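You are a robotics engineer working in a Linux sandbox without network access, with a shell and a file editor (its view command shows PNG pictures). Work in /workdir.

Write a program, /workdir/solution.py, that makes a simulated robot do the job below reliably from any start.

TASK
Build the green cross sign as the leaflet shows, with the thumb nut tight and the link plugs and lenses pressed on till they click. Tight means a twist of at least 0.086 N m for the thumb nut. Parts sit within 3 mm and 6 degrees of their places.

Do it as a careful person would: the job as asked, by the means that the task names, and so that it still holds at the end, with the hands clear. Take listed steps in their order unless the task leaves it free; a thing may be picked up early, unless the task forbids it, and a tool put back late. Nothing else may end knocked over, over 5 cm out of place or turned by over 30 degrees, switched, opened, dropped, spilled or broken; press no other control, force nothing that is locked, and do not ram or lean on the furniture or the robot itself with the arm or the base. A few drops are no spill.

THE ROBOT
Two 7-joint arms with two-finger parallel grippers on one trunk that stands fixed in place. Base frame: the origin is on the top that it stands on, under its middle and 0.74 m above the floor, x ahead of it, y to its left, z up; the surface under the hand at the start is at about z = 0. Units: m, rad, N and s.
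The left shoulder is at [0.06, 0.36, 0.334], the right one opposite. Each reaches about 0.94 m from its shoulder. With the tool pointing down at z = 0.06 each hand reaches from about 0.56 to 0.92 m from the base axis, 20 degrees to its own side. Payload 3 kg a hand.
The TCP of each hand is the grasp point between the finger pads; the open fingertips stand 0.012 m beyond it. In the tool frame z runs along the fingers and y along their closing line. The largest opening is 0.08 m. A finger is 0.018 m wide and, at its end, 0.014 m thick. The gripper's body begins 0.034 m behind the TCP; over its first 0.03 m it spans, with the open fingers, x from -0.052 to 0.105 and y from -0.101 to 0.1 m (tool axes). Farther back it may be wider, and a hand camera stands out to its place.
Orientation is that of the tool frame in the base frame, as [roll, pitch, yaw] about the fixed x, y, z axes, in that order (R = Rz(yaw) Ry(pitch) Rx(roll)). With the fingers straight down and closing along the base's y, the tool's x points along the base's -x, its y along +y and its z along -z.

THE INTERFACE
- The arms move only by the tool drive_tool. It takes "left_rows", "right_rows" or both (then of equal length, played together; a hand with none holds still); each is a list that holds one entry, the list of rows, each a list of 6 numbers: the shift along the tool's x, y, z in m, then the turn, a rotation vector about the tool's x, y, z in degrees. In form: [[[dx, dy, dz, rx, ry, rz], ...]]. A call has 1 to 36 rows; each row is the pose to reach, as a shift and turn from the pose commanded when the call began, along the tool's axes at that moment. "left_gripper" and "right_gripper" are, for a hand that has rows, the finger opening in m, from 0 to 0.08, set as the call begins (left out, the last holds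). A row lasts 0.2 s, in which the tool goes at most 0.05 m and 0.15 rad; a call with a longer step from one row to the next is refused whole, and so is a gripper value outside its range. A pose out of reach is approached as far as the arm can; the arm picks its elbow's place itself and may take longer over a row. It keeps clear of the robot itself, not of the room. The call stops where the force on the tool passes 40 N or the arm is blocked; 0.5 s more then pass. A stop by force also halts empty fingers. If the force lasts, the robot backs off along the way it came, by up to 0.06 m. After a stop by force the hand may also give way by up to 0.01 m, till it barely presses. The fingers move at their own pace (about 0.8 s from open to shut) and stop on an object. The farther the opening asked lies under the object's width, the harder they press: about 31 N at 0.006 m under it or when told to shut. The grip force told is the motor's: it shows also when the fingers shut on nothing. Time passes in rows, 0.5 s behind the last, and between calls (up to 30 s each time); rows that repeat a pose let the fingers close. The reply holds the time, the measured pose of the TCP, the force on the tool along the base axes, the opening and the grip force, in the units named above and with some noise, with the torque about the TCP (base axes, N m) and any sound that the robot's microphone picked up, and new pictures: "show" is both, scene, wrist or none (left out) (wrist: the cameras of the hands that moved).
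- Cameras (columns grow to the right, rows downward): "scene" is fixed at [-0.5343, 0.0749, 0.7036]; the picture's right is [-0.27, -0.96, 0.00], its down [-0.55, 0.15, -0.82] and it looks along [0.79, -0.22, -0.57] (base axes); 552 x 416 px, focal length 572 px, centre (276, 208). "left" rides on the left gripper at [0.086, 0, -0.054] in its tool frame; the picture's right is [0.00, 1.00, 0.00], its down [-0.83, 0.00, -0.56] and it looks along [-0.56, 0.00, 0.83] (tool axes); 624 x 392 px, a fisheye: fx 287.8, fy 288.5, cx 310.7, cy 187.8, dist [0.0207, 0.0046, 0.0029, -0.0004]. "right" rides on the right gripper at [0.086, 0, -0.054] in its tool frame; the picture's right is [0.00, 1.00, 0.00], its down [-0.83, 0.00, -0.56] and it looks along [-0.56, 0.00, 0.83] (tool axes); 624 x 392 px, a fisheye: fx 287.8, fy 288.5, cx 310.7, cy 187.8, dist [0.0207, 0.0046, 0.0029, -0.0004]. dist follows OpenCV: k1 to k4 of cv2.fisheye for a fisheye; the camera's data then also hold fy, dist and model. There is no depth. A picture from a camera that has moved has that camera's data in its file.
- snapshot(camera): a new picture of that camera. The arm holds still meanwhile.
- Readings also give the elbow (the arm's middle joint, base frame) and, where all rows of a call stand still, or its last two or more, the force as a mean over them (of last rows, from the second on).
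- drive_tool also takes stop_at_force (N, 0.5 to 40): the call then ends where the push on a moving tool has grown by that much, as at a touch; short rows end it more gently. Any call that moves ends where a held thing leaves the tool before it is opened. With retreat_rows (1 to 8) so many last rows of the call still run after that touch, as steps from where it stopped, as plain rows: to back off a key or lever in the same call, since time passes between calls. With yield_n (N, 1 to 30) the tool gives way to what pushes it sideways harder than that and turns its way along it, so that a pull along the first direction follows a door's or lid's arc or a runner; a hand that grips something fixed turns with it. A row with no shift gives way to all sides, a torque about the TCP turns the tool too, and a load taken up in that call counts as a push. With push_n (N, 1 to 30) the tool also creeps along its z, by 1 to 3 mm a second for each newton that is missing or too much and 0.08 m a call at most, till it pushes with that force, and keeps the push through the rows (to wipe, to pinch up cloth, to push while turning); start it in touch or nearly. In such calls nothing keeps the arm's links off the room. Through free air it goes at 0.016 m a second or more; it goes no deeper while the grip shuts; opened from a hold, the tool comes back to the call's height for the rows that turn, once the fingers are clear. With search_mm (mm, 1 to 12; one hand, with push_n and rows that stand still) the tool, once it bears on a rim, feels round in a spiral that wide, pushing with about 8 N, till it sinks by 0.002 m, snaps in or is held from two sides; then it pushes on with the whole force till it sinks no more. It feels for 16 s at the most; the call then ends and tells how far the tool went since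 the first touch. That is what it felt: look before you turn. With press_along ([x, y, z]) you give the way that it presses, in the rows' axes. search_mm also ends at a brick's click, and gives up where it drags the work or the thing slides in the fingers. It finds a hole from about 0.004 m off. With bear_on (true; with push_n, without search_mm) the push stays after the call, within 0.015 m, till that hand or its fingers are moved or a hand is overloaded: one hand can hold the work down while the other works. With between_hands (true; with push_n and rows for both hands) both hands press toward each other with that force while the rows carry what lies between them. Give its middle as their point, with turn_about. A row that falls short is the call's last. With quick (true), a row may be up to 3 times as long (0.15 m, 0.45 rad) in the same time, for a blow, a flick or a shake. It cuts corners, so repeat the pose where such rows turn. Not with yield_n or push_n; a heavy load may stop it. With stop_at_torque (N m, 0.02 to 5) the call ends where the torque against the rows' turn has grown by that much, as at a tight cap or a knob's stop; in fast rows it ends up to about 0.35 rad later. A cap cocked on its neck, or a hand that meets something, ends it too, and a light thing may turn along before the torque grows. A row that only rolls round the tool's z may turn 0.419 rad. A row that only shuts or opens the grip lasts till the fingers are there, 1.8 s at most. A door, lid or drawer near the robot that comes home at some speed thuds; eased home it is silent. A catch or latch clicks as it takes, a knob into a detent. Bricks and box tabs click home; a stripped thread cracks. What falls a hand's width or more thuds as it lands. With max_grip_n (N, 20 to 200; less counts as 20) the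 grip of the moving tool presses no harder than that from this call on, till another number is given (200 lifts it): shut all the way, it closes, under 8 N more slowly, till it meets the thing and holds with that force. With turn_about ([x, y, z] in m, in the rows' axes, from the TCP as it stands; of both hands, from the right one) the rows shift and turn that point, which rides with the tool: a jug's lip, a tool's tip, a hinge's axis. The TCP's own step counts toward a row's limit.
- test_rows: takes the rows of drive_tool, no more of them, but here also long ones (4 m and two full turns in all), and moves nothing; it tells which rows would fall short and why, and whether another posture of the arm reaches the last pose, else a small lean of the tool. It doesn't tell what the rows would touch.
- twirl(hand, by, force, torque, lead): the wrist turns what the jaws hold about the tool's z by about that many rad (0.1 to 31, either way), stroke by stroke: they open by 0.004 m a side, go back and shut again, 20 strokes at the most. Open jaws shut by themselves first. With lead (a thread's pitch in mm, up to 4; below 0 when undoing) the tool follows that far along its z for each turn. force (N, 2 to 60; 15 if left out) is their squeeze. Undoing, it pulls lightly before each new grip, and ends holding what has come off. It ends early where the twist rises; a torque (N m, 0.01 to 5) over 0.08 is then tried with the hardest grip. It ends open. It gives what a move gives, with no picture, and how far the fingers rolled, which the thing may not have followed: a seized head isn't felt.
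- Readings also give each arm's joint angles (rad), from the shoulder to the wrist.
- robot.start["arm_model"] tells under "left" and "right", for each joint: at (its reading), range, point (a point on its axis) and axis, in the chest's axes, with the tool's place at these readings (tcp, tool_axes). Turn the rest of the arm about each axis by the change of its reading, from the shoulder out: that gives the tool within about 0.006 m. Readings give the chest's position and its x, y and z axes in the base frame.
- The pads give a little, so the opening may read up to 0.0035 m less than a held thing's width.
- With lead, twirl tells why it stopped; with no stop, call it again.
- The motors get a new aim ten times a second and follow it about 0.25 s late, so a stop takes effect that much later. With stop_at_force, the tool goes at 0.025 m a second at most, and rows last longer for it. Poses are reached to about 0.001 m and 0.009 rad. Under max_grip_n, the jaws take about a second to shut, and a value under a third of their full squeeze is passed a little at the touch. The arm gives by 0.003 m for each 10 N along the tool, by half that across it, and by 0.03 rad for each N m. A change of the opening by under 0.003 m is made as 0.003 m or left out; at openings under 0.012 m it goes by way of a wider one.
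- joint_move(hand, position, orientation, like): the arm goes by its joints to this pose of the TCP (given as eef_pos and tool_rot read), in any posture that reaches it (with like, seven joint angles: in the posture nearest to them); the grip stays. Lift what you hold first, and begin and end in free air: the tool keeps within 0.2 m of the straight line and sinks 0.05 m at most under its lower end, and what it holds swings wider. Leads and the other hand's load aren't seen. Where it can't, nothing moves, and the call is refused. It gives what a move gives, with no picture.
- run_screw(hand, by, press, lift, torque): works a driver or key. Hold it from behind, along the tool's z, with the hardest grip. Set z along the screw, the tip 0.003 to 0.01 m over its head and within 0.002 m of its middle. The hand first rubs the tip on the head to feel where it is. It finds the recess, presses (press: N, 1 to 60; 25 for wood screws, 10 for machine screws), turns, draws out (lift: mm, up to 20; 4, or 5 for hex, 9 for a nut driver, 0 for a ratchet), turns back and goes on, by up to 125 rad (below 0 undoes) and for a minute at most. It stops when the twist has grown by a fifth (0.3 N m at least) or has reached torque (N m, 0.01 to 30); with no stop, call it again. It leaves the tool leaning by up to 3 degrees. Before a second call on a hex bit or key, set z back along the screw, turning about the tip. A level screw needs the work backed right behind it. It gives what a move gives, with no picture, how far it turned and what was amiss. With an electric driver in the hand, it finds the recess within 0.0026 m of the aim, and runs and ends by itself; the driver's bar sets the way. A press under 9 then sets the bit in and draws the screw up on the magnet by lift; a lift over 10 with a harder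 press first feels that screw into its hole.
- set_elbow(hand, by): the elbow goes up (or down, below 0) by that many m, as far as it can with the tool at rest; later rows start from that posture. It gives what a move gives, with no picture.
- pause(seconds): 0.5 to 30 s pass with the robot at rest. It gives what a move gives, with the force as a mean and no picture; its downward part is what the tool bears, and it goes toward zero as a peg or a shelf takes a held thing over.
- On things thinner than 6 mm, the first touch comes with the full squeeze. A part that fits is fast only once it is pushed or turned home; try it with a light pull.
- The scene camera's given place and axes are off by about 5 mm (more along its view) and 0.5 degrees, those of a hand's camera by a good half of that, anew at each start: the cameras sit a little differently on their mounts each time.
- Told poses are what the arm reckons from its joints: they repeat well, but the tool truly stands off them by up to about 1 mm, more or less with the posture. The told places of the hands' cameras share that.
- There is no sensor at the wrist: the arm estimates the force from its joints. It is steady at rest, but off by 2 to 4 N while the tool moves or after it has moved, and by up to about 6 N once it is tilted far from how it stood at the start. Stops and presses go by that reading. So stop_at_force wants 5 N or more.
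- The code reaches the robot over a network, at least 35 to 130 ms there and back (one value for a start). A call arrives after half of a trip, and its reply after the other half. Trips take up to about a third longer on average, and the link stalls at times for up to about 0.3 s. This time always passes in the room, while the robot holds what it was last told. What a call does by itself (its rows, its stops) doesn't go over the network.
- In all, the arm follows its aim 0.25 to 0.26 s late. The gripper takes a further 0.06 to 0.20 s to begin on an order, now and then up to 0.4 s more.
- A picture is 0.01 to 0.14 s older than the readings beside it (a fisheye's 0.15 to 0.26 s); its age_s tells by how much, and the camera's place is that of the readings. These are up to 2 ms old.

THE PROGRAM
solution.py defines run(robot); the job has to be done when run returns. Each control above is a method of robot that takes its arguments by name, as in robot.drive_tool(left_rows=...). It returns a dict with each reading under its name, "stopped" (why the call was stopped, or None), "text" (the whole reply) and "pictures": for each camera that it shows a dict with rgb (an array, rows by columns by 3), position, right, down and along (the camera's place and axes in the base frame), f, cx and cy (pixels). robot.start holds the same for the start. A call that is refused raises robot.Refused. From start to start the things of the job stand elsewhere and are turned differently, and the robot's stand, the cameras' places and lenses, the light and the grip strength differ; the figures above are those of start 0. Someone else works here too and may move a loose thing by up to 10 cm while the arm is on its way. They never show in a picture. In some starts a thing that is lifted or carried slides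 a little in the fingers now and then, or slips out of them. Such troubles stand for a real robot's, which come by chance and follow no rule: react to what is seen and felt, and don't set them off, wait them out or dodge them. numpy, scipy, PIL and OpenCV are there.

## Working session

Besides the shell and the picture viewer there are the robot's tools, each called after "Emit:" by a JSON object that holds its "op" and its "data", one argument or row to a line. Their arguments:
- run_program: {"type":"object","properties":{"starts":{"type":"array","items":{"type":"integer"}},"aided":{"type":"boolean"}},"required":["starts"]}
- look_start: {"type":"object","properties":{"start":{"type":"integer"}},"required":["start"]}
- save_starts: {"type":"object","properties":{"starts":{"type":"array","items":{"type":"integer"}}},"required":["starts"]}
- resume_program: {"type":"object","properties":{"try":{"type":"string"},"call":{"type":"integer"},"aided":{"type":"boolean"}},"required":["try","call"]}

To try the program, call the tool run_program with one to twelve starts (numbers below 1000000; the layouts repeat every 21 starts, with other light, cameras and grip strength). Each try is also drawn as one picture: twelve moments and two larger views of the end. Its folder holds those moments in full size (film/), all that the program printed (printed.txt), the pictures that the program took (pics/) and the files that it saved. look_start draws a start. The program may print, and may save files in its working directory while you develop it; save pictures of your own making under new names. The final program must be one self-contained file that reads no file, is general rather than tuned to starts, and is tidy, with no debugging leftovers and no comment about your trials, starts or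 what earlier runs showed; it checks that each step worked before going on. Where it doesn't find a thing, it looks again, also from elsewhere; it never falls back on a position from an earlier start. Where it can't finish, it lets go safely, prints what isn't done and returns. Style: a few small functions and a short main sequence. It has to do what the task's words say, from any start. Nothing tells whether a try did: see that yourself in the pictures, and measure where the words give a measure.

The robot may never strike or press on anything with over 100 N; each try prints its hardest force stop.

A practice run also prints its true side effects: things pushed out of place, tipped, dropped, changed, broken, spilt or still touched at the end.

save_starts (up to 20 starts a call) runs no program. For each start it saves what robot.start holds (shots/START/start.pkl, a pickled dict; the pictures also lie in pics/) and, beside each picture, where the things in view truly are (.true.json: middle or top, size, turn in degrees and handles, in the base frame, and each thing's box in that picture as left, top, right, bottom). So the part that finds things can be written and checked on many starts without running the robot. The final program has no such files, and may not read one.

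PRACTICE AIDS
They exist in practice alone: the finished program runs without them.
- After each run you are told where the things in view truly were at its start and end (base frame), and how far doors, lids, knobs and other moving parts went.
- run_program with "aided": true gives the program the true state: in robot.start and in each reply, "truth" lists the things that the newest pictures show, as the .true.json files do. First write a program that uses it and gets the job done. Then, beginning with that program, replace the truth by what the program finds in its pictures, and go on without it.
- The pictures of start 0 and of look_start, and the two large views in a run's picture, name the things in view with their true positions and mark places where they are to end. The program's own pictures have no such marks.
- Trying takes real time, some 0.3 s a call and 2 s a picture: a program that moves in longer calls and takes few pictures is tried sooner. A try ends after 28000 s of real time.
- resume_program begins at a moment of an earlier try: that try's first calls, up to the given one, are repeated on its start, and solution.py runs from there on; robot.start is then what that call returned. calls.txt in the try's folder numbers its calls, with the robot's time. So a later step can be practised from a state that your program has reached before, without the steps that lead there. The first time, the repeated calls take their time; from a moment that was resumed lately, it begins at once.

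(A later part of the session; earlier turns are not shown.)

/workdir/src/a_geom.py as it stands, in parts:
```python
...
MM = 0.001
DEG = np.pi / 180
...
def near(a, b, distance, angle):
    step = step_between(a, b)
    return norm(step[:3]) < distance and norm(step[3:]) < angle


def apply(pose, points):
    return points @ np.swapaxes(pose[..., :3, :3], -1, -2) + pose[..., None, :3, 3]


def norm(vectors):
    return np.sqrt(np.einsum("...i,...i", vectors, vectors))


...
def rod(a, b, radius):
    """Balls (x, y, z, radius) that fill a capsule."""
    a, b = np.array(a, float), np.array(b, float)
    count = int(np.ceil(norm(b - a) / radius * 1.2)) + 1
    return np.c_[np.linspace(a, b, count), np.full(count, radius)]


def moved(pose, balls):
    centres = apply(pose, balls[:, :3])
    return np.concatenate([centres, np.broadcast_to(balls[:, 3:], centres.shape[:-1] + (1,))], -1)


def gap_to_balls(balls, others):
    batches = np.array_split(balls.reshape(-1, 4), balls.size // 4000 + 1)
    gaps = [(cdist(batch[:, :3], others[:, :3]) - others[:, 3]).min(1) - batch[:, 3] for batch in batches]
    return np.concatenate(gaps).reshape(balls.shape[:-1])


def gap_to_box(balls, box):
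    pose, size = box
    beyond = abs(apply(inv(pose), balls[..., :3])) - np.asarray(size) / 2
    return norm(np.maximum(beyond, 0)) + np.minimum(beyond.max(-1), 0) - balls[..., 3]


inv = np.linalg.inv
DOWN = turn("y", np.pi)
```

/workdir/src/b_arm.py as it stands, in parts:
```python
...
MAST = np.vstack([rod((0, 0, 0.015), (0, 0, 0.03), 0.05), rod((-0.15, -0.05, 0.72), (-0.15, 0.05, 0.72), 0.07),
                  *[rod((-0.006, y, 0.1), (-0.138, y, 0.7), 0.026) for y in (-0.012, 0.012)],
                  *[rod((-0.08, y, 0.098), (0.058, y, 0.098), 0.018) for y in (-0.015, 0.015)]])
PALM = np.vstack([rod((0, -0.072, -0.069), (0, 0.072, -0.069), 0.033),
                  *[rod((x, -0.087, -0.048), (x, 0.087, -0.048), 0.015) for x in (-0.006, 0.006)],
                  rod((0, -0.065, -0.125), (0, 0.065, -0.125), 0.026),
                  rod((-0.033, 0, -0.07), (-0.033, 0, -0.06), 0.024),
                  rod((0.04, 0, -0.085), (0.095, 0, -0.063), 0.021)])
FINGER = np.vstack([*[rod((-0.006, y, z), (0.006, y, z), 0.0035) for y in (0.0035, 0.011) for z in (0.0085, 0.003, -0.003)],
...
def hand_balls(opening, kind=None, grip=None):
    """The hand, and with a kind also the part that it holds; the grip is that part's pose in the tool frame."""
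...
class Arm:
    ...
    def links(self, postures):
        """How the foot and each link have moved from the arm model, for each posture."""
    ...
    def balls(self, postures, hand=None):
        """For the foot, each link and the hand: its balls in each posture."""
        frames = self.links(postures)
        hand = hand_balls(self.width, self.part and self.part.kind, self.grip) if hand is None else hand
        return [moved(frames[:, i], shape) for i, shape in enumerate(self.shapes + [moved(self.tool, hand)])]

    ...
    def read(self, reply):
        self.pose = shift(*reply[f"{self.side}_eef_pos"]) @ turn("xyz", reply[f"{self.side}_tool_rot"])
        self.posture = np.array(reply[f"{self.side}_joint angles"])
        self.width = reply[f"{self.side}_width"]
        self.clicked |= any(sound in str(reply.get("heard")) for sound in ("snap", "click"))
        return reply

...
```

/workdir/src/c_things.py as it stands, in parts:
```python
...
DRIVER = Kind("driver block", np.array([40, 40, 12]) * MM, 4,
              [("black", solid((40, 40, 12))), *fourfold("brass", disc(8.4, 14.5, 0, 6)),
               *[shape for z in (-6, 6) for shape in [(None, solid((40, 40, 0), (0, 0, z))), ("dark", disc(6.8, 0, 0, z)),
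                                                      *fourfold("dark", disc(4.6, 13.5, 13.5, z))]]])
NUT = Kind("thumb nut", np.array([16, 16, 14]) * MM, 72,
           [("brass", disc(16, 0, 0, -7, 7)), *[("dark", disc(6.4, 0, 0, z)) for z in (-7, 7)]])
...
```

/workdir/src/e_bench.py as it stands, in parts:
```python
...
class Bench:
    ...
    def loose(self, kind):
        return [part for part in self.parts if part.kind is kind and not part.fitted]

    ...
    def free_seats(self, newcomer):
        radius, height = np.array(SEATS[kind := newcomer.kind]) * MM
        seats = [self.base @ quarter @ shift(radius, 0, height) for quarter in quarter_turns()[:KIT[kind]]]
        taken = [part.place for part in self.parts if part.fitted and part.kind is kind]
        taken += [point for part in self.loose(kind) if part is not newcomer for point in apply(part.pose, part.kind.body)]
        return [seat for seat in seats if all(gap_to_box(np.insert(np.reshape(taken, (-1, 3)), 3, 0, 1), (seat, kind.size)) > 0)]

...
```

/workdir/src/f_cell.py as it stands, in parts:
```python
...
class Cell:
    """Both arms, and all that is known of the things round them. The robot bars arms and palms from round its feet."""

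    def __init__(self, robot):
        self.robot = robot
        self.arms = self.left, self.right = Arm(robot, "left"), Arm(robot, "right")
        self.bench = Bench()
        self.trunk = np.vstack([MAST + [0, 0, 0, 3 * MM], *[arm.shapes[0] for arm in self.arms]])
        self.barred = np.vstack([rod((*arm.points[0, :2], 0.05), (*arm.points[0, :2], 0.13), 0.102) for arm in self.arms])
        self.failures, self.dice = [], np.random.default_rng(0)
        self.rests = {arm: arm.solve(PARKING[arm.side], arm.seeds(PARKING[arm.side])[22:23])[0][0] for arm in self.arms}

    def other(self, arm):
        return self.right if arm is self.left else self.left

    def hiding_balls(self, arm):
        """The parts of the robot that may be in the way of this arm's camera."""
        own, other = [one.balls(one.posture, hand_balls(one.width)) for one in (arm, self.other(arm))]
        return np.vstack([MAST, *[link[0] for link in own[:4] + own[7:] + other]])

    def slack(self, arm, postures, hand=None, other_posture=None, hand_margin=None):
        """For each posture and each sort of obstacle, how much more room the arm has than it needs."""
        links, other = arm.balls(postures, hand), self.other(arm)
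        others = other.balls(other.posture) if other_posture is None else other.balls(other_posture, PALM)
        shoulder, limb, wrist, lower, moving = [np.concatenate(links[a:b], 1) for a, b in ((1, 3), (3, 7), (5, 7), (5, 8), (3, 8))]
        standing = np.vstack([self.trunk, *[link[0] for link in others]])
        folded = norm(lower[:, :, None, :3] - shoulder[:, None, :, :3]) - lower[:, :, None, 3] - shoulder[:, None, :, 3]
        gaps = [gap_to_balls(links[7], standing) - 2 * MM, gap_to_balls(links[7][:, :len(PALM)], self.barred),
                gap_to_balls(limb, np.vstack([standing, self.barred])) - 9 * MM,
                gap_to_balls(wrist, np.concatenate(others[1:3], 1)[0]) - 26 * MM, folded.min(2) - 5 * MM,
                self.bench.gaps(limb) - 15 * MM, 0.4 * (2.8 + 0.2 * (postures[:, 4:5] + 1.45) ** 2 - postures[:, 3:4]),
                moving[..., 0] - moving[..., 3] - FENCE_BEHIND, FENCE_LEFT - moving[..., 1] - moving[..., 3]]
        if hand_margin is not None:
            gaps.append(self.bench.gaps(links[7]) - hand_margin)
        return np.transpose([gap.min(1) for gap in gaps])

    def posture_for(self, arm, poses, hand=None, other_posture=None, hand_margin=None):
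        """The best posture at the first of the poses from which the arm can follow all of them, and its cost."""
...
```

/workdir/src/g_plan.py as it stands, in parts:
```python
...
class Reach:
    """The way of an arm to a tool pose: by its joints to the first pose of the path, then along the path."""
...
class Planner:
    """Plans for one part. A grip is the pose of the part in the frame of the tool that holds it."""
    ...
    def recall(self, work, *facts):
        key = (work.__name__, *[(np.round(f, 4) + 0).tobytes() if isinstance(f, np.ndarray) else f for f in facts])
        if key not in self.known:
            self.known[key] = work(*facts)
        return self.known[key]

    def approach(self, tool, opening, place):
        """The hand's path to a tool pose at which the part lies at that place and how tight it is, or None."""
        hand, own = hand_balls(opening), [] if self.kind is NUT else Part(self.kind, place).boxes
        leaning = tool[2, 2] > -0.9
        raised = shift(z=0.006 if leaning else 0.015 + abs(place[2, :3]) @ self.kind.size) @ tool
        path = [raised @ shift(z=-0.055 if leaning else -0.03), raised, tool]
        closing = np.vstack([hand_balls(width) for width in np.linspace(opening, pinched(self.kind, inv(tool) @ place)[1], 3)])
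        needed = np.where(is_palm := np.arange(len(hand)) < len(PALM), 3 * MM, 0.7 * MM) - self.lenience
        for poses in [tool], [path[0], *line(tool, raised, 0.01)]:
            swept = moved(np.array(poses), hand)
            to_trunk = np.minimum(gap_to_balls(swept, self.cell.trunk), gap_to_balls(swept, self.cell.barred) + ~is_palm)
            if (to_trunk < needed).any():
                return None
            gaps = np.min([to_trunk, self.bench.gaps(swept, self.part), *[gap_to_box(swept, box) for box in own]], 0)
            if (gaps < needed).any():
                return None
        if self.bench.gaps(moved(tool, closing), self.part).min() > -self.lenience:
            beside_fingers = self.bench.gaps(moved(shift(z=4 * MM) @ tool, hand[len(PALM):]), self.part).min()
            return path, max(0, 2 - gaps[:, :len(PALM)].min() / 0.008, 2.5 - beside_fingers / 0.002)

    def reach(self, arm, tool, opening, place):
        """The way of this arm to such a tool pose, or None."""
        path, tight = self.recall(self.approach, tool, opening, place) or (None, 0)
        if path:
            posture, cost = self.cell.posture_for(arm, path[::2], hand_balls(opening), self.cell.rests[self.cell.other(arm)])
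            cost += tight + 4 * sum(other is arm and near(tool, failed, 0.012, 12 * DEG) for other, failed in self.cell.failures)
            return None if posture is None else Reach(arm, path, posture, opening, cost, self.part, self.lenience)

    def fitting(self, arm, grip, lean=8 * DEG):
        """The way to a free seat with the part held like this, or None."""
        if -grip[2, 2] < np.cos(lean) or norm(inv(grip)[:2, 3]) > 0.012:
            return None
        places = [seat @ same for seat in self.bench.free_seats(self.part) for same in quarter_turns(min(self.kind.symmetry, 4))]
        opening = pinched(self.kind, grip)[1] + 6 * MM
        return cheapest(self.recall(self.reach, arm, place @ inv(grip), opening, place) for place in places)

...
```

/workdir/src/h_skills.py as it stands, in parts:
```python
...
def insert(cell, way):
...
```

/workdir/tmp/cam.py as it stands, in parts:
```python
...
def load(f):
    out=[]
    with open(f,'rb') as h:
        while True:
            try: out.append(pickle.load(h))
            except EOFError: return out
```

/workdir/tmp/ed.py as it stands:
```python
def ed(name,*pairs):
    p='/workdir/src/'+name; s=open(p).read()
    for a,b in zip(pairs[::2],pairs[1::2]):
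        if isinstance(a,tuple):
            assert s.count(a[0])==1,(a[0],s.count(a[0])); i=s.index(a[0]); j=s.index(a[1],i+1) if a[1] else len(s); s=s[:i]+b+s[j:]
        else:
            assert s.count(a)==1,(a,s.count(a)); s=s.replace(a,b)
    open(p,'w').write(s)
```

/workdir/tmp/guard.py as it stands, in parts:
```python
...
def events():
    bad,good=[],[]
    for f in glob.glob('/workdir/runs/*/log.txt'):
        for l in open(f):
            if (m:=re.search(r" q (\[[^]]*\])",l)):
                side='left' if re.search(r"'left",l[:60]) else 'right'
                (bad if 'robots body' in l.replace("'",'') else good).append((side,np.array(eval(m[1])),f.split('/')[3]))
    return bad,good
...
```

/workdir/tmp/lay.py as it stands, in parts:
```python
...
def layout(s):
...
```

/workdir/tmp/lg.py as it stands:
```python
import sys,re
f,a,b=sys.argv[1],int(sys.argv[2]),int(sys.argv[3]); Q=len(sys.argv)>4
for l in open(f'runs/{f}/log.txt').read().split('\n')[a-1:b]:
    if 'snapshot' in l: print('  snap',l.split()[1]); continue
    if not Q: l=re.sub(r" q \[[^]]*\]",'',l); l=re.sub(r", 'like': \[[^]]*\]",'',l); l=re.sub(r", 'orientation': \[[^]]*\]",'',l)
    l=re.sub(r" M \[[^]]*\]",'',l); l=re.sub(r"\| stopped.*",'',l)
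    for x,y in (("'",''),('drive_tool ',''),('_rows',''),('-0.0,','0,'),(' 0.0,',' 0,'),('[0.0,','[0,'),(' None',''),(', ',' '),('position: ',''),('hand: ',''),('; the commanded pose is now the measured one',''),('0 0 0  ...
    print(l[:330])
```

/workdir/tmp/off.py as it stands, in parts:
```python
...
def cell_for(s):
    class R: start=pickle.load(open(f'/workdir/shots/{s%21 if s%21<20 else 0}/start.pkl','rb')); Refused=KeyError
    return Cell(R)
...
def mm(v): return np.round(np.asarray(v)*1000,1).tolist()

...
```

```bash
cd /workdir && for r in 023_start8 023_start9 023_start4 023_start12; do echo == $r; n=$(grep -n twirl runs/$r/log.txt | head -1 | cut -d: -f1); python3 tmp/lg.py $r $((n-6)) $((n+9)); done; grep -h twirl runs/023_start8/log.txt | head -3 | cut -c1-900
```

```text
== 023_start8
>> grip thumb nut [0.2 0 0 0 -0.4 -0.0] [0.97 0.0]
# 111 184.0 {left: [-0.0002 0 0.03 0.0034 0.3532 0.0001 7] stop_at_force: 7} -> [0.3583 -0.1721 0.077] F [-1.4 -0.2 2.7] w 0.0149 41.0  cpu0.1
# 112 187.0 {left: [-0.0003 -0.0002 0.029 0 0 0 15] stop_at_force: 7} -> [0.3584 -0.172 0.0579] F [-1.1 0 0.2] w 0.0149 41.2 stopped in row 12 (left hand): the force on the tool changed by as much as was asked; the commanded pose now lies on the rows line as far along as the tool got stopped in row 12 (left hand): the force on t
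>> short 0.0104
# 113 193.3 {left: [still 3] push_n: 12 search_mm: 3} -> [0.3579 -0.1715 0.0538] F [-2.4 0.5 2.8] w 0.0149 40.9 stopped in row 3 (left hand): it sank and bears again or is held from two sides the left tool went since the first touch: [0 0 0.0] 
>> searched [0.5 -0.7 -6.3 0.1 0.1 0.1]
# 114 254.3 twirl {left by: 25 force: 15 torque: 0.13 lead: 1} -> [0.3575 -0.1725 0.052] F [0.3 0.4 -1.1] w 0.0254 0.0 fingers rolled: 18.85 | strokes: 7 
# 115 313.9 twirl {left by: 25 force: 15 torque: 0.13 lead: 1} -> [0.3576 -0.1719 0.0506] F [-0.5 0.8 1.1] w 0.0244 0.1 fingers rolled: 15.708 | strokes: 6 
# 116 338.5 twirl {left by: 25 force: 15 torque: 0.13 lead: 1} -> [0.3576 -0.1724 0.0506] F [-1.4 -0.5 0.9] w 0.0244 0.1 the twist at the wrist rose to the torque asked for fingers rolled: 2.618 | strokes: 3 
>> home [-0.6 0.7 3.1 0.8 -0.8 -119.4]
# 117 339.8 {left: [still 1] left_gripper: 0.022} -> [0.3576 -0.1724 0.0506] F [-1.2 -0.7 0.9] w 0.0215 0.1  
# 118 340.8 {left: [0.0004 -0.0003 -0.0259 0 0 0 2]} -> [0.3577 -0.1725 0.0758] F [0.9 0.1 -1.7] w 0.0215 0.1  
# 119 345.0 {left: [0.001 -0.0007 -0.03 1.091 -0.4531 -119.4098 18]} -> [0.3578 -0.1724 0.1065] F [-1.8 0.8 -1.4] w 0.0215 0.0  
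# 120 345.8 {left: [still 1]} -> [0.358 -0.1723 0.1063] F [-1.7 0.8 -1.4] w 0.0215 0.1  
  snap 121
>> seated [-0.2 0.7 0 0 0 0.0] [0.83 0.0]
== 023_start9
>> grip thumb nut [0.3 0 0.1 0 0.2 -0.0] [0.91 0.0]
# 111 185.2 {left: [-0.0003 0 0.0299 0.0006 -0.238 0.0002 6] stop_at_force: 7} -> [0.3576 -0.1724 0.076] F [0.2 -1.2 -0.8] w 0.0149 29.2  cpu0.1
# 112 188.6 {left: [-0.0001 0 0.029 0 0 0 15] stop_at_force: 7} -> [0.3577 -0.1726 0.054] F [-0.3 -1.0 -0.7] w 0.0146 29.2 stopped in row 14 (left hand): the force on the tool changed by as much as was asked; the commanded pose now lies on the rows line as far along as the tool got stopped in row 14 (left hand): the force on the
>> short 0.0069
# 113 194.4 {left: [still 3] push_n: 12 search_mm: 3} -> [0.3576 -0.1725 0.0541] F [-0.3 -1.8 -0.5] w 0.0146 28.7 stopped in row 3 (left hand): it sank and bears again or is held from two sides the left tool went since the first touch: [-0.0001 0.0001 0.0001] 
>> searched [0.1 -0.4 -7.0 0.2 0 0.6]
# 114 254.0 twirl {left by: 25 force: 15 torque: 0.13 lead: 1} -> [0.3574 -0.1726 0.0519] F [-1.0 0.1 -0.9] w 0.0245 0.1 fingers rolled: 20.595 | strokes: 7 
# 115 313.2 twirl {left by: 25 force: 15 torque: 0.13 lead: 1} -> [0.3575 -0.1722 0.0504] F [-0.5 -1.6 -0.9] w 0.0245 0.1 fingers rolled: 15.708 | strokes: 6 
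# 116 336.4 twirl {left by: 25 force: 15 torque: 0.13 lead: 1} -> [0.3573 -0.173 0.0503] F [-0.2 -0.5 -0.5] w 0.0246 0.1 the twist at the wrist rose to the torque asked for fingers rolled: 1.745 | strokes: 3 
>> home [-0.4 -0.5 3.2 1.2 0 -148.1]
# 117 337.6 {left: [still 1] left_gripper: 0.022} -> [0.3573 -0.173 0.0502] F [-0.2 -0.4 -0.7] w 0.0218 0.0  
# 118 338.6 {left: [0.0004 -0.0002 -0.0258 0 0 0 2]} -> [0.3578 -0.173 0.076] F [-0.8 -1.2 -1.0] w 0.0218 0.1  
# 119 343.5 {left: [0.0013 -0.0007 -0.03 1.235 -0.7459 -148.1054 22]} -> [0.3577 -0.1726 0.1064] F [-0.9 0.1 -1.5] w 0.0218 0.0  
# 120 344.3 {left: [still 1]} -> [0.3578 -0.1725 0.1062] F [-0.9 0.1 -1.5] w 0.0218 0.0  
  snap 121
>> seated [-0.2 -0.4 0 0 0 -0.0] [0.82 0.0]
== 023_start4
>> grip thumb nut [-0.2 0 -0.3 0 0.1 0.0] [0.76 0.0]
# 87 155.3 {left: [0.0002 0 0.0303 0.0023 -0.0667 -0.0001 7] stop_at_force: 7} -> [0.3587 -0.1729 0.0763] F [0.5 -1.3 0.3] w 0.0145 34.8  cpu0.1
# 88 158.4 {left: [0 0 0.029 0 0 0 15] stop_at_force: 7} -> [0.3592 -0.1733 0.0583] F [0.4 -1.3 0.4] w 0.0145 35.3 stopped in row 13 (left hand): the force on the tool changed by as much as was asked; the commanded pose now lies on the rows line as far along as the tool got stopped in row 13 (left hand): the force on the tool ch
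>> short 0.0109
# 89 165.7 {left: [still 3] push_n: 12 search_mm: 3} -> [0.357 -0.1723 0.0534] F [2.1 -1.7 0.4] w 0.0145 34.9 stopped in row 3 (left hand): it sank and bears again or is held from two sides the left tool went since the first touch: [-0.0021 0.0011 -0.005] 
>> searched [1.6 -0.4 -5.9 -0.1 -0.2 0.1]
# 90 227.6 twirl {left by: 25 force: 15 torque: 0.13 lead: 1} -> [0.358 -0.1725 0.0504] F [1.2 -1.2 1.7] w 0.0247 0.1 fingers rolled: 20.246 | strokes: 7 
# 91 286.7 twirl {left by: 25 force: 15 torque: 0.13 lead: 1} -> [0.358 -0.1726 0.0472] F [1.3 -0.3 1.5] w 0.0247 0.0 fingers rolled: 15.708 | strokes: 6 
# 92 311.2 twirl {left by: 25 force: 15 torque: 0.13 lead: 1} -> [0.3581 -0.1725 0.0464] F [0.4 -2.2 0.8] w 0.0247 0.0 the twist at the wrist rose to the torque asked for fingers rolled: 1.78 | strokes: 3 
>> home [0 0.3 -1.1 0 -0.1 -142.6]
# 93 312.4 {left: [still 1] left_gripper: 0.022} -> [0.3581 -0.1725 0.0463] F [0.5 -2.3 0.9] w 0.0216 0.2  
# 94 313.6 {left: [0 0 -0.0301 0 0 0 3]} -> [0.358 -0.172 0.0761] F [1.4 -0.7 0.4] w 0.0216 0.0  
# 95 318.3 {left: [0.0004 0.0003 -0.03 -0.0302 -0.0378 -142.6042 21]} -> [0.3588 -0.1727 0.1067] F [0.5 -1.9 0.3] w 0.0216 0.0  
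# 96 319.2 {left: [still 1]} -> [0.3589 -0.1726 0.1065] F [0.7 -1.9 0.5] w 0.0216 0.0  
  snap 97
>> seated [-0.7 0.8 0 0 0 0.0] [0.91 0.0]
== 023_start12
>> grip thumb nut [0 0 0.1 0 0.3 -0.0] [0.97 0.0]
# 117 203.2 {left: [0 0 0.0299 0.0038 -0.2908 0 6] stop_at_force: 7} -> [0.3573 -0.1731 0.0771] F [0.1 -0.7 0.9] w 0.0149 32.2  cpu0.1
# 118 206.4 {left: [-0.0002 0 0.029 0 0 0 15] stop_at_force: 7} -> [0.3579 -0.1726 0.0579] F [-0.3 0.5 -0.6] w 0.0143 32.2 stopped in row 13 (left hand): the force on the tool changed by as much as was asked; the commanded pose now lies on the rows line as far along as the tool got stopped in row 13 (left hand): the force on the
>> short 0.0099
# 119 212.3 {left: [still 3] push_n: 12 search_mm: 3} -> [0.3578 -0.173 0.054] F [-2.2 1.6 1.7] w 0.0143 32.1 stopped in row 3 (left hand): it sank and bears again or is held from two sides the left tool went since the first touch: [0 0 -0.0001] 
>> searched [0 0.2 -6.0 0.3 0 0.0]
# 120 273.4 twirl {left by: 25 force: 15 torque: 0.13 lead: 1} -> [0.3582 -0.1722 0.0517] F [-0.6 0.2 -1.1] w 0.0246 0.1 fingers rolled: 18.326 | strokes: 7 
# 121 342.9 twirl {left by: 25 force: 15 torque: 0.13 lead: 1} -> [0.358 -0.1721 0.0496] F [-0.6 0.6 0.7] w 0.0246 0.1 fingers rolled: 18.85 | strokes: 7 
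# 122 363.3 twirl {left by: 25 force: 15 torque: 0.13 lead: 1} -> [0.358 -0.1725 0.0494] F [-1.0 1.5 0.0] w 0.0246 0.0 the twist at the wrist rose to the torque asked for fingers rolled: 0.384 | strokes: 2 
>> home [0.5 0 1.4 -0.2 -0.4 1.2]
# 123 364.7 {left: [still 1] left_gripper: 0.022} -> [0.3581 -0.1725 0.0493] F [-0.9 1.6 0.1] w 0.0216 0.0  
# 124 365.7 {left: [0.0004 0.0001 -0.0276 0 0 0 2]} -> [0.3585 -0.1723 0.0773] F [-0.5 0.6 -0.6] w 0.0216 0.2  
# 125 366.9 {left: [-0.0002 0.0002 -0.03 0.2317 -0.4337 1.244 3]} -> [0.3571 -0.1726 0.1077] F [-0.4 0.1 -0.4] w 0.0216 0.1  
# 126 367.7 {left: [still 1]} -> [0.3572 -0.1726 0.1074] F [-0.3 0.1 -0.4] w 0.0216 0.0  
  snap 127
>> seated [1.0 0.2 0 0 0 0.0] [0.93 0.0]
# 114 254.3 twirl {'hand': 'left', 'by': 25, 'force': 15, 'torque': 0.13, 'lead': 1} -> [0.3575, -0.1725, 0.052] F [0.3, 0.4, -1.1] M [-0.08, 0.22, 0.02] w 0.0254 0.0 q [0.29, 0.866, 0.812, 1.906, -0.916, 0.792, -3.368] None fingers rolled: 18.85 | strokes: 7 
# 115 313.9 twirl {'hand': 'left', 'by': 25, 'force': 15, 'torque': 0.13, 'lead': 1} -> [0.3576, -0.1719, 0.0506] F [-0.5, 0.8, 1.1] M [-0.03, 0.06, 0.09] w 0.0244 0.1 q [0.248, 0.902, 0.859, 1.904, -0.976, 0.819, -3.356] None fingers rolled: 15.708 | strokes: 6 
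# 116 338.5 twirl {'hand': 'left', 'by': 25, 'force': 15, 'torque': 0.13, 'lead': 1} -> [0.3576, -0.1724, 0.0506] F [-1.4, -0.5, 0.9] M [0.02, -0.09, -0.02] w 0.0244 0.1 q [0.368, 0.805, 0.712, 1.925, -0.824, 0.716, -2.334] the twist at the wrist rose to the torque asked for fingers rolled: 2.618 | strokes: 3 | stopped: the twist at the wrist rose to the torque asked for 
```

```bash
cd /workdir && cat tmp/lay.py tmp/guard.py tmp/resume.py; OMP_NUM_THREADS=1 python3 - <<'E'
import sys; sys.path.insert(0,'tmp')
exec(open('tmp/off.py').read())
D=load('runs/023_start8/pics00.pkl')
print(list(D[-1]['state'].keys())); print(D[-1]['state'].get('fingers rolled'))
E
```

```text
from off import *
from truth import truth
import os
def layout(s):
    T={(x['name'],tuple(x['centre'])):x for x in truth(s)}
    if os.path.exists(f'runs/011_start{s}'):
        T={(x['name'],tuple(x['centre'])):x for d in load(f'runs/011_start{s}/pics.pkl') for x in d['truth']}
    c=cell_for(s); b=c.bench; N={k.name:k for k in KIT}
    b.base=shift(.358,-.1725,.006)@turn('z',45*DEG); M=np.eye(4)
    if s==18: nb=shift(.3307,-.2752,.006); M=nb@inv(b.base); b.base=nb
    leaf=M@shift(.551,.021)@turn('z',-45*DEG); b.block=M@shift(.174,.082,.006)@turn('z',-45*DEG)
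    for x in T.values():
        P=shift(*x['centre'])@turn('z',x['yaw']*DEG)
        if x['name']=='sign leaflet': leaf=shift(z=-x['centre'][2])@P
        if x['name']=='plug block': b.block=P
        if x['name'] in N:
            k=N[x['name']]
            if k is PLUG: P=P@turn('x',x['tilt']*DEG)@shift(z=.0045); P[2,3]=.006 if x['tilt'] else .018
            b.parts.append(Part(k,P))
    b.leaflet=leaf@shift(y=-.0965)@ON_ITS_STAND
    b.rack=M@shift(.6235,-.4315,.042)@turn('z',-135*DEG); b.list_fixtures()
    for a in c.arms: a.posture=c.rests[a]; a.pose=a.aim=PARKING[a.side]
    return c

def trial(s):
    c=layout(s); b=c.bench; out=[]; t0=time.time()
    for k,n in KIT.items():
        seats=[b.base@q@shift(SEATS[k][0]*MM,0,SEATS[k][1]*MM) for q in quarter_turns()[:n]]
        while seats:
            L=b.loose(k)
            if not L: b.parts+=[Part(k,x,fitted=True) for x in seats]; break
            t=time.time()
            for len_,step in itertools.product((0,MM,2*MM),(Planner.taking,Planner.freeing)):
                if r:=cheapest((step(Planner(c,p,len_),p.pose) for p in L),3): break
            p=r.part if r else L[0]; P=Planner(c,p,MM)
            if not r: out.append(f'**FAIL {k.name} {mm(p.place[:2])} {yaw(p.pose)}**'); pose=seats[0]
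            else:
                g=inv(r.path[-1])@p.pose; f=P.finishing(r.arm,g); how='' if isinstance(f,Reach) else 'p' if f else 'S'
                out.append(f'{k.name[:3]}:{r.arm.side[0].upper()}{how}{r.cost:.0f}'+'!'*round(len_/MM)+(f'({time.time()-t:.0f}s)' if time.time()-t>8 else ''))
                pose=f.path[-1]@g if how=='' else seats[0]
            i=np.argmin([norm(x[:3,3]-pose[:3,3]) for x in seats]); p.pose=seats.pop(i); p.fitted=True
    return f'{s} {time.time()-t0:.0f}s '+' '.join(o for o in out if '!' in o or '*' in o or '(' in o)
if __name__=='__main__':
    from multiprocessing import Pool
    for r in Pool(2).imap(trial,[int(a) for a in sys.argv[1:]] or range(20)): print(r,flush=True)
from off import *
import re
def events():
    bad,good=[],[]
    for f in glob.glob('/workdir/runs/*/log.txt'):
        for l in open(f):
            if (m:=re.search(r" q (\[[^]]*\])",l)):
                side='left' if re.search(r"'left",l[:60]) else 'right'
                (bad if 'robots body' in l.replace("'",'') else good).append((side,np.array(eval(m[1])),f.split('/')[3]))
    return bad,good
if __name__=='__main__':
    bad,good=events(); c=cell_for(6); seen=[]
    for side,q,run in bad:
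        if any(norm(q-o)<.1 for o in seen): continue
        seen.append(q); a=c.left if side=='left' else c.right
        L=a.balls(q,hand_balls(.04)); s=''
        for i in range(3,8):
            B=L[i][0]; d=norm(B[:,:2])-B[:,3]; j=d.argmin(); s+=f' | {i}: r{d[j]*1e3:.0f} z{B[j,2]*1e3:.0f} m{gap_to_balls(B,MAST).min()*1e3:.0f}'
        print(run,side[0],mm(a.jacobian(q)[0][0,:3,3]),s)

import glob
def restored(robot, run, n):
    best = None
    for f in sorted(glob.glob(f'/workdir/runs/{run}/pics*.pkl')):
        with open(f, 'rb') as h:
            while True:
                try: d = pickle.load(h)
                except EOFError: break
                if d['n'] <= n: best = d['mine']
    K = {k.name: k for k in KIT}; m = best; cell = Cell(robot); b = cell.bench
    P = lambda p: p and Part(**{**{k: v for k, v in p.items() if k in Part.__dataclass_fields__}, 'kind': K[p['kind']]})
    for a in cell.arms: a.mount, p, a.grip = m['arms'][a.side]; a.part = P(p)
    b.rack = m['rack']; b.base, b.leaflet, b.block, b.parts = m['base'], m['leaflet'], m['block'], [P(p) for p in m['parts']]
    b.list_fixtures()
    return cell
['stopped', 'clock', 'left_eef_pos', 'left_tool_rot', 'left_ft_force', 'left_moment', 'left_width', 'left_grasp_force', 'left_joint angles', 'left_elbow', 'right_eef_pos', 'right_tool_rot', 'right_ft_force', 'right_moment', 'right_width', 'right_grasp_force', 'right_joint angles', 'right_elbow', 'chest position', 'chest axes', 'arm_model', "left joints allow a turn about the tool's z of", "right joints allow a turn about the tool's z of", 'left_mean force', 'right_mean force', 'taken', 'stopped in row 12 (left hand)', 'the left tool went since the first touch', 'stopped in row 3 (left hand)', 'fingers rolled', 'strokes', 'stopped in row 2 (left hand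)']
2.618
```

```bash
cd /workdir && python3 tmp/sm.py 023_start11 023_start10 | cut -c1-300 | head -40; grep -h "REFUSED\|would meet\|robot's" runs/023_*/log.txt | sed -e 's/.*REFUSED//' -e 's/.*None//' | cut -c1-200 | sed 's/[-0-9.]\+/N/g' | sort | uniq -c | sort -rn | head
```

```text
== start11: 64<the held thing left the tool> 
  66!!a dri slipped out of fingers 79:found dri [0.2665 -0.1646 0.018] [0 0 1.0] 0.6802 63.825 False L L 
  353!!right arm finds no free way to [0.08 0.14 0.07] 
  361!!right arm finds no free way to [0.08 0.14 0.07] 
  369!!right arm finds no free way to [0.08 0.14 0.07] 
  377!!right arm finds no free way to [0.08 0.14 0.07] 
  385!!right arm finds no free way to [0.08 0.14 0.07] 
  393!!right arm finds no free way to [0.08 0.14 0.07] 
  401!!right arm finds no free way to [0.08 0.14 0.07] 
  409!!right arm finds no free way to [0.08 0.14 0.07] 
  417!!right arm finds no free way to [0.08 0.14 0.07] 
  425!!right arm finds no free way to [0.08 0.14 0.07] 
  433!!right arm finds no free way to [0.08 0.14 0.07] 
  441!!right arm finds no free way to [0.08 0.14 0.07] | refs 38 snaps 0
== start10: 
  105!!something is in way of right hand 
  122!!something is in way of left hand 
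  131!!something is in way of left hand 
  147!!something is in way of right hand 
  163!!something is in way of left hand 
  179!!something is in way of right hand 
  189!!something is in way of right hand 
  198!!right arm finds no free way to [ 0.18 -0.25  0.06] 
  214!!something is in way of left hand 
  223!!something is in way of left hand 
  242!!something is in way of left hand 
  251!!something is in way of left hand | refs 10 snaps 0
     80  it found no way there; nothing moved
     36 # N test_rows {'right_rows': [N, N, N, N, N, N, N]} right hand would fall short: row N, N (row N: the arm would meet the robot's body; short by N m and N rad
      7  left hand out of reach, approached as far as the arm can: row N (row N: the arm would meet the robot's body; short by N m and N rad) cpuN
      4  right hand out of reach, approached as far as the arm can: row N (row N: the arm would meet the robot's body; short by N m and N rad) cpuN
      3 # N test_rows {'right_rows': [N, N, N, N, N, N, N]} right hand would fall short: row N, N, N (row N: the arm would meet the robot's body; short by N m and N r
      1 # N test_rows {'right_rows': [N, N, N, N, N, N, N]} right hand would fall short: row N, N (row N: the arm would meet the robot's body; short by N m and N rad; n
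      1 # N test_rows {'right_rows': [N, N, N, N, N, N, N]} right hand would fall short: row N (row N: the arm would meet the robot's body; short by N m and N rad; no
      1 # N test_rows {'left_rows': [N, N, N, N, N, N, N]} left hand would fall short: row N, N (row N: the arm would meet the robot's body; short by N m and N rad; 
      1 # N test_rows {'left_rows': [N, N, N, N, N, N, N]} left hand would fall short: row N (row N: the arm would meet the robot's body; short by N m and N rad; no cle
```

```bash
cd /workdir && python3 tmp/lg.py 023_start11 334 353 q | cut -c1-260; grep -m1 "test_rows" runs/023_start11/log.txt | cut -c1-700; cd tmp && OMP_NUM_THREADS=1 python3 guard.py
```

```text
# 285 595.1 joint_move {left [0.453 -0.123 0.231] orientation: [-3.139 -0.078 -2.559] like: [1.013 0.336 -0.155 1.89 0.161 0.933 1.353]} -> [0.4523 -0.1237 0.2306] F [0.1 -2.8 1.1] w 0.0321 0.1 q [1.03 0.337 -0.171 1.89 0.166 0.932 1.353]  cpu1.2
# 286 596.5 joint_move {left [0.54 0.039 0.366] orientation: [-3.089 -0.085 -2.772] like: [0.646 0.069 -0.089 1.893 0.114 1.19 0.886]} -> [0.5392 0.039 0.3664] F [-1.3 -2.0 -2.0] w 0.0321 0.0 q [0.653 0.068 -0.096 1.895 0.117 1.187 0.885]  
# 287 598.8 joint_move {left [0.538 0.222 0.486] orientation: [-3.079 -0.034 -2.971] like: [0.278 -0.197 -0.022 1.896 0.067 1.448 0.42]} -> [0.5383 0.2211 0.486] F [0.1 1.5 -1.2] w 0.0321 0.1 q [0.29 -0.197 -0.03 1.897 0.065 1.445 0.422]  
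# 288 600.2 joint_move {left [0.45 0.37 0.58] orientation: [-3.142 0 -3.142] like: [-0.089 -0.463 0.044 1.899 0.02 1.705 -0.047]} -> [0.4504 0.3689 0.5798] F [1.1 -0.7 0.1] w 0.0321 0.0 q [-0.079 -0.464 0.037 1.901 0.021 1.702 -0.04]  
# 289 601.4 {right: [still 1] right_gripper: 0.051} -> [0.3599 -0.6302 0.5497] F [-0.8 -0.6 0.1] w 0.0512 0.0 q [-0.801 -0.449 0.049 1.967 0.023 1.627 -0.052]  
# 290 603.0 joint_move {right [0.394 -0.537 0.582] orientation: [-3.103 0.06 2.535] like: [-0.581 -0.538 0.081 1.966 -0.003 1.656 0.096]} -> [0.3936 -0.5367 0.5821] F [-0.6 -0.4 0.7] w 0.0512 0.1 q [-0.564 -0.536 0.068 1.963 -0.01 1.66 0.105]  cpu0.2
# 291 604.8 joint_move {right [0.534 -0.376 0.462] orientation: [-3.066 0.09 2.657] like: [0.071 -0.303 -0.054 2.075 -0.13 1.329 0.536]} -> [0.5346 -0.3758 0.4618] F [-0.6 -0.3 0.3] w 0.0512 0.0 q [0.065 -0.3 -0.047 2.073 -0.129 1.332 0.538]  
# 292 607.4 joint_move {right [0.53 -0.119 0.324] orientation: [-3.032 0.176 2.847] like: [0.724 -0.068 -0.189 2.183 -0.257 1.002 0.976]} -> [0.5296 -0.119 0.3253] F [-0.7 -0.3 -0.4] w 0.0512 0.2 q [0.67 -0.068 -0.138 2.183 -0.25 1.004 0.97]  
# 293 610.1 joint_move {right [0.349 0.09 0.188] orientation: [-3.058 0.282 3.095] like: [1.376 0.167 -0.324 2.292 -0.385 0.675 1.416]} -> [0.3487 0.09 0.1879] F [0.5 0.4 0.0] w 0.0512 0.2 q [1.372 0.166 -0.318 2.292 -0.393 0.679 1.422]  
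# 294 joint_move {right [0.085 0.141 0.071] orientation: [-3.142 0.349 -2.909] like: [2.028 0.402 -0.459 2.401 -0.512 0.348 1.855]} REFUSED it found no way there; nothing moved
# 295 612.3 joint_move {right [0.219 0.138 0.126] orientation: [-3.095 0.324 -3.051] like: [1.702 0.285 -0.391 2.347 -0.448 0.512 1.636]} -> [0.2196 0.1376 0.1262] F [0.3 0.8 -0.2] w 0.0512 0.0 q [1.663 0.281 -0.354 2.344 -0.475 0.52 1.653]  
# 296 joint_move {right [0.085 0.141 0.071] orientation: [-3.142 0.349 -2.909] like: [2.028 0.402 -0.459 2.401 -0.512 0.348 1.855]} REFUSED it found no way there; nothing moved
# 297 613.6 joint_move {right [0.151 0.145 0.098] orientation: [-3.117 0.339 -2.981] like: [1.865 0.344 -0.425 2.374 -0.48 0.43 1.745]} -> [0.1518 0.145 0.0977] F [-0.2 -0.5 0.0] w 0.0512 0.1 q [1.838 0.342 -0.4 2.368 -0.501 0.44 1.761]  
# 298 joint_move {right [0.085 0.141 0.071] orientation: [-3.142 0.349 -2.909] like: [2.028 0.402 -0.459 2.401 -0.512 0.348 1.855]} REFUSED it found no way there; nothing moved
# 299 test {right: [0.0714 0.0067 0.0031 -2.7675 -0.6436 -3.8297 4]} right hand would fall short: row 3 4 (row 3: the arm would meet the robots body; short by 0.008 m and 0.017 rad; no clear posture reaches the last pose from here; it does with the tool turned
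# 300 joint_move {right [0.085 0.141 0.071] orientation: [-3.142 0.349 -2.909] like: [2.028 0.402 -0.459 2.401 -0.512 0.348 1.855]} REFUSED it found no way there; nothing moved
# 301 test {right: [0.0714 0.0067 0.0031 -2.7675 -0.6436 -3.8297 4]} right hand would fall short: row 3 4 (row 3: the arm would meet the robots body; short by 0.008 m and 0.017 rad; no clear posture reaches the last pose from here; it does with the tool turned
# 302 joint_move {right [0.085 0.141 0.071] orientation: [-3.142 0.349 -2.909] like: [2.028 0.402 -0.459 2.401 -0.512 0.348 1.855]} REFUSED it found no way there; nothing moved
# 303 test {right: [0.0714 0.0067 0.0031 -2.7675 -0.6436 -3.8297 4]} right hand would fall short: row 3 4 (row 3: the arm would meet the robots body; short by 0.008 m and 0.017 rad; no clear posture reaches the last pose from here; it does with the tool turned
>> SETBACK the right arm finds no free way to [0.08 0.14 0.07]
# 299 test_rows {'right_rows': [0.0714, 0.0067, 0.0031, -2.7675, -0.6436, -3.8297, 4]} right hand would fall short: row 3, 4 (row 3: the arm would meet the robot's body; short by 0.008 m and 0.017 rad; no clear posture reaches the last pose from here; it does with the tool turned by [-0.244, -0.052, -0.087] rad about the base axes)
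021_start18 r [259.1, -82.7, 237.6]  | 3: r482 z524 m448 | 4: r474 z449 m483 | 5: r379 z310 m365 | 6: r273 z316 m279 | 7: r192 z271 m193
016_start2 r [262.7, -148.4, 86.1]  | 3: r557 z351 m539 | 4: r473 z308 m451 | 5: r308 z302 m297 | 6: r254 z219 m205 | 7: r245 z156 m174
016_start22 l [92.5, -157.6, 65.6]  | 3: r232 z512 m279 | 4: r146 z419 m189 | 5: r31 z296 m24 | 6: r138 z193 m110 | 7: r79 z130 m39
021_start10 l [155.1, -273.5, 42.3]  | 3: r122 z484 m170 | 4: r82 z486 m131 | 5: r208 z393 m218 | 6: r305 z116 m235 | 7: r226 z74 m162
021_start10 r [154.4, -274.1, 41.0]  | 3: r83 z561 m124 | 4: r178 z505 m219 | 5: r239 z418 m235 | 6: r303 z114 m233 | 7: r225 z72 m162
016_start7 r [362.1, -144.5, 118.9]  | 3: r376 z643 m348 | 4: r416 z483 m436 | 5: r384 z294 m361 | 6: r334 z357 m292 | 7: r297 z195 m235
017_start6 r [86.4, 80.3, 228.0]  | 3: r235 z653 m166 | 4: r68 z593 m114 | 5: r27 z449 m70 | 6: r83 z358 m88 | 7: r26 z289 m8
018_start6 r [84.0, 85.2, 227.7]  | 3: r236 z656 m177 | 4: r75 z593 m127 | 5: r30 z448 m73 | 6: r83 z358 m86 | 7: r21 z289 m7
018_start6 r [41.9, 72.5, 37.4]  | 3: r183 z586 m234 | 4: r126 z430 m170 | 5: r52 z252 m59 | 6: r52 z171 m26 | 7: r34 z101 m-5
018_start6 r [38.0, 65.3, 51.1]  | 3: r199 z591 m250 | 4: r133 z439 m177 | 5: r49 z266 m60 | 6: r47 z184 m24 | 7: r27 z115 m-7
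018_start6 r [8.8, 68.6, 44.8]  | 3: r298 z478 m337 | 4: r188 z351 m214 | 5: r57 z257 m58 | 6: r55 z176 m23 | 7: r29 z111 m-7
018_start6 r [41.0, 47.0, 74.9]  | 3: r330 z276 m300 | 4: r183 z289 m189 | 5: r64 z294 m62 | 6: r55 z194 m23 | 7: r22 z140 m-4
018_start6 r [29.8, 46.2, 93.4]  | 3: r335 z381 m318 | 4: r186 z315 m205 | 5: r59 z312 m62 | 6: r51 z215 m20 | 7: r18 z160 m-5
018_start14 l [177.4, 187.8, 103.3]  | 3: r223 z650 m186 | 4: r123 z499 m147 | 5: r91 z295 m91 | 6: r174 z349 m171 | 7: r134 z150 m84
023_start10 r [170.8, -263.3, 39.1]  | 3: r45 z508 m87 | 4: r143 z576 m193 | 5: r231 z397 m253 | 6: r339 z116 m270 | 7: r258 z71 m189
023_start10 l [173.7, -264.5, 40.4]  | 3: r127 z445 m169 | 4: r87 z446 m131 | 5: r230 z379 m256 | 6: r344 z118 m275 | 7: r264 z73 m195
023_start10 l [157.1, -260.9, 36.0]  | 3: r123 z480 m171 | 4: r83 z482 m132 | 5: r210 z390 m224 | 6: r307 z113 m238 | 7: r226 z69 m161
023_start10 r [178.9, -277.4, 41.8]  | 3: r320 z607 m344 | 4: r319 z422 m343 | 5: r247 z228 m207 | 6: r206 z185 m143 | 7: r192 z114 m128
023_start10 l [180.1, -278.9, 42.1]  | 3: r106 z523 m156 | 4: r71 z527 m118 | 5: r171 z411 m158 | 6: r207 z185 m144 | 7: r193 z113 m129
023_start10 l [178.6, -273.1, 42.8]  | 3: r106 z527 m156 | 4: r70 z518 m118 | 5: r167 z412 m155 | 6: r188 z186 m128 | 7: r184 z115 m122
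023_start10 l [180.3, -288.6, 38.0]  | 3: r106 z514 m156 | 4: r70 z517 m117 | 5: r177 z405 m163 | 6: r240 z159 m172 | 7: r210 z110 m144
023_start10 l [179.2, -270.0, 43.3]  | 3: r127 z425 m167 | 4: r87 z426 m129 | 5: r237 z372 m260 | 6: r359 z121 m291 | 7: r281 z76 m212
023_start10 l [164.6, -261.1, 37.2]  | 3: r143 z468 m189 | 4: r104 z473 m152 | 5: r227 z385 m243 | 6: r323 z114 m253 | 7: r241 z70 m173
```

```bash
cd /workdir/tmp && cat > g2.py <<'E'
from guard import *
bad,good=events(); c=cell_for(11)
Q={s:np.unique(np.round([q for t,q,r in good if t==s],2),axis=0) for s in ('left','right')}
print({s:len(q) for s,q in Q.items()})
A=np.vstack(list(Q.values())); lo=A[A[:,5]<.42]; print('q6 low',len(lo)); print(np.unique(np.round(lo[:,5:]/[.1,.4])*[.1,.4],axis=0).round(1).tolist())
a=c.right
q0=np.array([1.838,0.342,-0.4,2.368,-0.501,0.44,1.761]); q1=np.array([2.028,0.402,-0.459,2.401,-0.512,0.348,1.855])
for f in 0,.5,.64,1:
    L=a.balls(q0+f*(q1-q0),hand_balls(.05)); s=''
    for i in range(3,8):
        B=L[i][0]; d=norm(B[:,:2])-B[:,3]; j=d.argmin(); g=gap_to_balls(B,MAST); s+=f' | {i}: r{d[j]*1e3:.0f} {mm(B[j,:3])} m{g.min()*1e3:.0f}'
    print(f,s)
for s,a in (('left',c.left),('right',c.right)):
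    L=a.balls(Q[s],PALM)
    for i in 4,5,6,7:
        B=L[i]; d=norm(B[...,:2])-B[...,3]; out=[]
        for z in np.arange(.05,.6,.05):
            m=(abs(B[...,2]-z)<.025)
            if m.any(): out.append(f'{z*1e3:.0f}:{d[m].min()*1e3:.0f}')
        print(s,i,' '.join(out))
E
OMP_NUM_THREADS=1 python3 g2.py
```

```text
{'left': 6277, 'right': 4570}
q6 low 2208
[[-0.6, -2.4], [-0.5, -2.0], [-0.5, -1.2], [-0.5, -0.8], [-0.5, 0.4], [-0.5, 1.2], [-0.4, -2.4], [-0.4, -1.2], [-0.4, -0.8], [-0.4, -0.4], [-0.4, 0.4], [-0.4, 0.8], [-0.4, 1.2], [-0.4, 1.6], [-0.3, -2.4], [-0.3, -1.6], [-0.3, -1.2], [-0.3, -0.8], [-0.3, -0.4], [-0.3, 0.0], [-0.3, 0.4], [-0.3, 0.8], [-0.3, 1.2], [-0.3, 1.6], [-0.3, 2.0], [-0.2, -3.2], [-0.2, -2.4], [-0.2, -2.0], [-0.2, -1.6], [-0.2, -1.2], [-0.2, -0.8], [-0.2, -0.4], [-0.2, -0.0], [-0.2, 0.4], [-0.2, 0.8], [-0.2, 1.2], [-0.2, 1.6], [-0.1, -2.4], [-0.1, -2.0], [-0.1, -1.6], [-0.1, -1.2], [-0.1, -0.8], [-0.1, -0.4], [-0.1, 0.0], [-0.1, 0.4], [-0.1, 0.8], [-0.1, 1.2], [-0.1, 1.6], [-0.0, -3.2], [-0.0, -2.0], [0.0, -1.6], [-0.0, -1.2], [-0.0, -0.8], [0.0, -0.4], [0.0, 0.0], [-0.0, 0.4], [-0.0, 0.8], [-0.0, 1.2], [-0.0, 1.6], [0.1, -2.8], [0.1, -2.4], [0.1, -2.0], [0.1, -1.6], [0.1, -1.2], [0.1, -0.8], [0.1, -0.4], [0.1, 0.0], [0.1, 0.4], [0.1, 0.8], [0.1, 1.2], [0.1, 1.6], [0.1, 2.0], [0.2, -3.6], [0.2, -3.2], [0.2, -2.8], [0.2, -2.4], [0.2, -2.0], [0.2, -1.6], [0.2, -1.2], [0.2, -0.8], [0.2, -0.4], [0.2, 0.0], [0.2, 0.4], [0.2, 0.8], [0.2, 1.2], [0.2, 1.6], [0.2, 2.0], [0.3, -3.2], [0.3, -2.8], [0.3, -2.4], [0.3, -2.0], [0.3, -1.6], [0.3, -1.2], [0.3, -0.8], [0.3, -0.4], [0.3, 0.0], [0.3, 0.4], [0.3, 0.8], [0.3, 1.2], [0.3, 1.6], [0.3, 2.0], [0.4, -3.2], [0.4, -2.8], [0.4, -2.4], [0.4, -2.0], [0.4, -1.6], [0.4, -1.2], [0.4, -0.8], [0.4, -0.4], [0.4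, 0.0], [0.4, 0.4], [0.4, 0.8], [0.4, 1.2], [0.4, 1.6], [0.4, 2.0]]
0  | 3: r119 [-15.1, -173.7, 598.5] m95 | 4: r27 [76.4, -32.3, 487.6] m83 | 5: r66 [104.6, -18.0, 488.4] m88 | 6: r107 [68.3, 138.8, 333.4] m102 | 7: r115 [42.7, 129.5, 125.4] m69
0.5  | 3: r119 [6.8, -174.3, 598.3] m87 | 4: r4 [51.6, -30.3, 476.9] m56 | 5: r40 [78.7, -14.1, 477.6] m59 | 6: r88 [34.3, 131.3, 319.4] m74 | 7: r89 [88.6, 74.1, 202.6] m40
0.64  | 3: r119 [1.7, -173.6, 596.7] m86 | 4: r-2 [44.6, -30.2, 474.0] m49 | 5: r33 [71.4, -13.4, 474.7] m51 | 6: r83 [25.1, 128.7, 315.6] m66 | 7: r82 [80.0, 72.5, 198.6] m33
1  | 3: r118 [-11.6, -172.5, 592.6] m83 | 4: r-15 [26.6, -30.7, 466.5] m30 | 5: r14 [52.5, -12.5, 467.2] m30 | 6: r73 [1.7, 121.1, 306.2] m47 | 7: r63 [58.3, 67.7, 188.7] m14
left 4 300:270 350:116 400:6 450:0 500:-15 550:-26
left 5 150:45 200:9 250:5 300:-0 350:-1 400:-4 450:-5 500:-1 550:42
left 6 100:125 150:65 200:54 250:23 300:10 350:-2 400:87 450:125 500:116 550:99
left 7 50:57 100:45 150:47 200:51 250:27 300:55 350:99 400:135 450:136 500:163 550:160
right 4 250:282 300:181 350:144 400:25 450:5 500:2 550:8
right 5 150:179 200:55 250:51 300:46 350:40 400:38 450:28 500:39 550:61
right 6 100:131 150:50 200:49 250:45 300:64 350:68 400:65 450:94 500:96 550:101
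right 7 50:60 100:27 150:18 200:25 250:31 300:21 350:55 400:65 450:61 500:111 550:160
```

```bash
cd /workdir/tmp && cp -r ../src ../tmp/src_bak_023 && cat > e.py <<'E'
from ed import ed
ed('b_arm.py','rod((0.04, 0, -0.085), (0.095, 0, -0.063), 0.021)','rod((0.04, 0, -0.085), (0.093, 0, -0.069), 0.021)')
ed('a_geom.py',('def gap_to_box','inv = np'),'''def outside_by(beyond):
    """The signed distance from a shape, given how far a point lies beyond each pair of its faces."""
    return norm(np.maximum(beyond, 0)) + np.minimum(beyond.max(-1), 0)


def gap_to_box(balls, box):
    pose, size = box
    return outside_by(abs(apply(inv(pose), balls[..., :3])) - np.asarray(size) / 2) - balls[..., 3]


''')
ed('f_cell.py',' The robot bars arms and palms from round its feet.','',
('        self.barred = ','        self.failures'),'',
'    def hiding_balls(','''    def gap_to_drums(self, balls):
        """The robot keeps its hands and arms out of a drum round each of its feet."""
        radii = np.min([norm(balls[..., :2] - arm.points[0, :2]) for arm in self.arms], 0)
        return outside_by(np.stack([radii - 0.106, abs(balls[..., 2] - 0.112) - 0.08], -1)) - balls[..., 3]

    def hiding_balls(''',
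('        gaps = [gap_to_balls(links[7]','                gap_to_balls(wrist'),'''        gaps = [gap_to_balls(links[7], standing) - 2 * MM, gap_to_balls(limb, standing) - 9 * MM,
                self.gap_to_drums(links[7]), self.gap_to_drums(limb) - 5 * MM,
''')
ed('g_plan.py',
('        needed = np.where(is_palm','        for poses in [tool]'),'''        needed = np.where(np.arange(len(hand)) < len(PALM), 3 * MM, 0.7 * MM) - self.lenience
''',
'gap_to_balls(swept, self.cell.barred) + ~is_palm)','self.cell.gap_to_drums(swept))',
'0.006 if leaning','0.003 if leaning',
('        path, tight = self.recall','    def fitting'),'''        path, tight = self.recall(self.approach, tool, opening, place) or (None, 0)
        failures = sum(other is arm and near(tool, failed, 0.012, 12 * DEG) for other, failed in self.cell.failures)
        if path and failures < 2:
            posture, cost = self.cell.posture_for(arm, path[::2], hand_balls(opening), self.cell.rests[self.cell.other(arm)])
            cost += tight + 4 * failures
            return None if posture is None else Reach(arm, path, posture, opening, cost, self.part, self.lenience)

''')
E
python3 e.py && cat > n10.py <<'E'
from lay import *
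c=layout(10); b=c.bench
d=b.loose(DRIVER)[0]; d.pose=b.free_seats(d)[0]; d.fitted=True
p=b.loose(NUT)[0]; print(mm(p.place))
for len_ in 0,1,2:
  for step in Planner.taking,Planner.freeing:
    t=time.time(); r=step(Planner(c,p,len_*MM),p.pose)
    print(len_,step.__name__,r and (r.arm.side,round(r.cost,1),mm(r.path[-1][:3,3]),r.path[-1][:3,2].round(2),mm(r.opening),mm(c.gap_to_drums(moved(np.array(r.path),hand_balls(r.opening))).min(1))),round(time.time()-t,1))
E
OMP_NUM_THREADS=1 python3 n10.py
```

```text
[145.0, -293.0, 7.0]
0 taking 0 0.1
0 freeing None 3.3
1 taking 0 0.1
1 freeing None 3.2
2 taking 0 0.1
2 freeing ('left', np.float64(11.3), [147.5, -262.5, 20.3], array([-0.8 , -0.16, -0.57]), 80.0, [31.6, -1.0, 1.1]) 3.4
```

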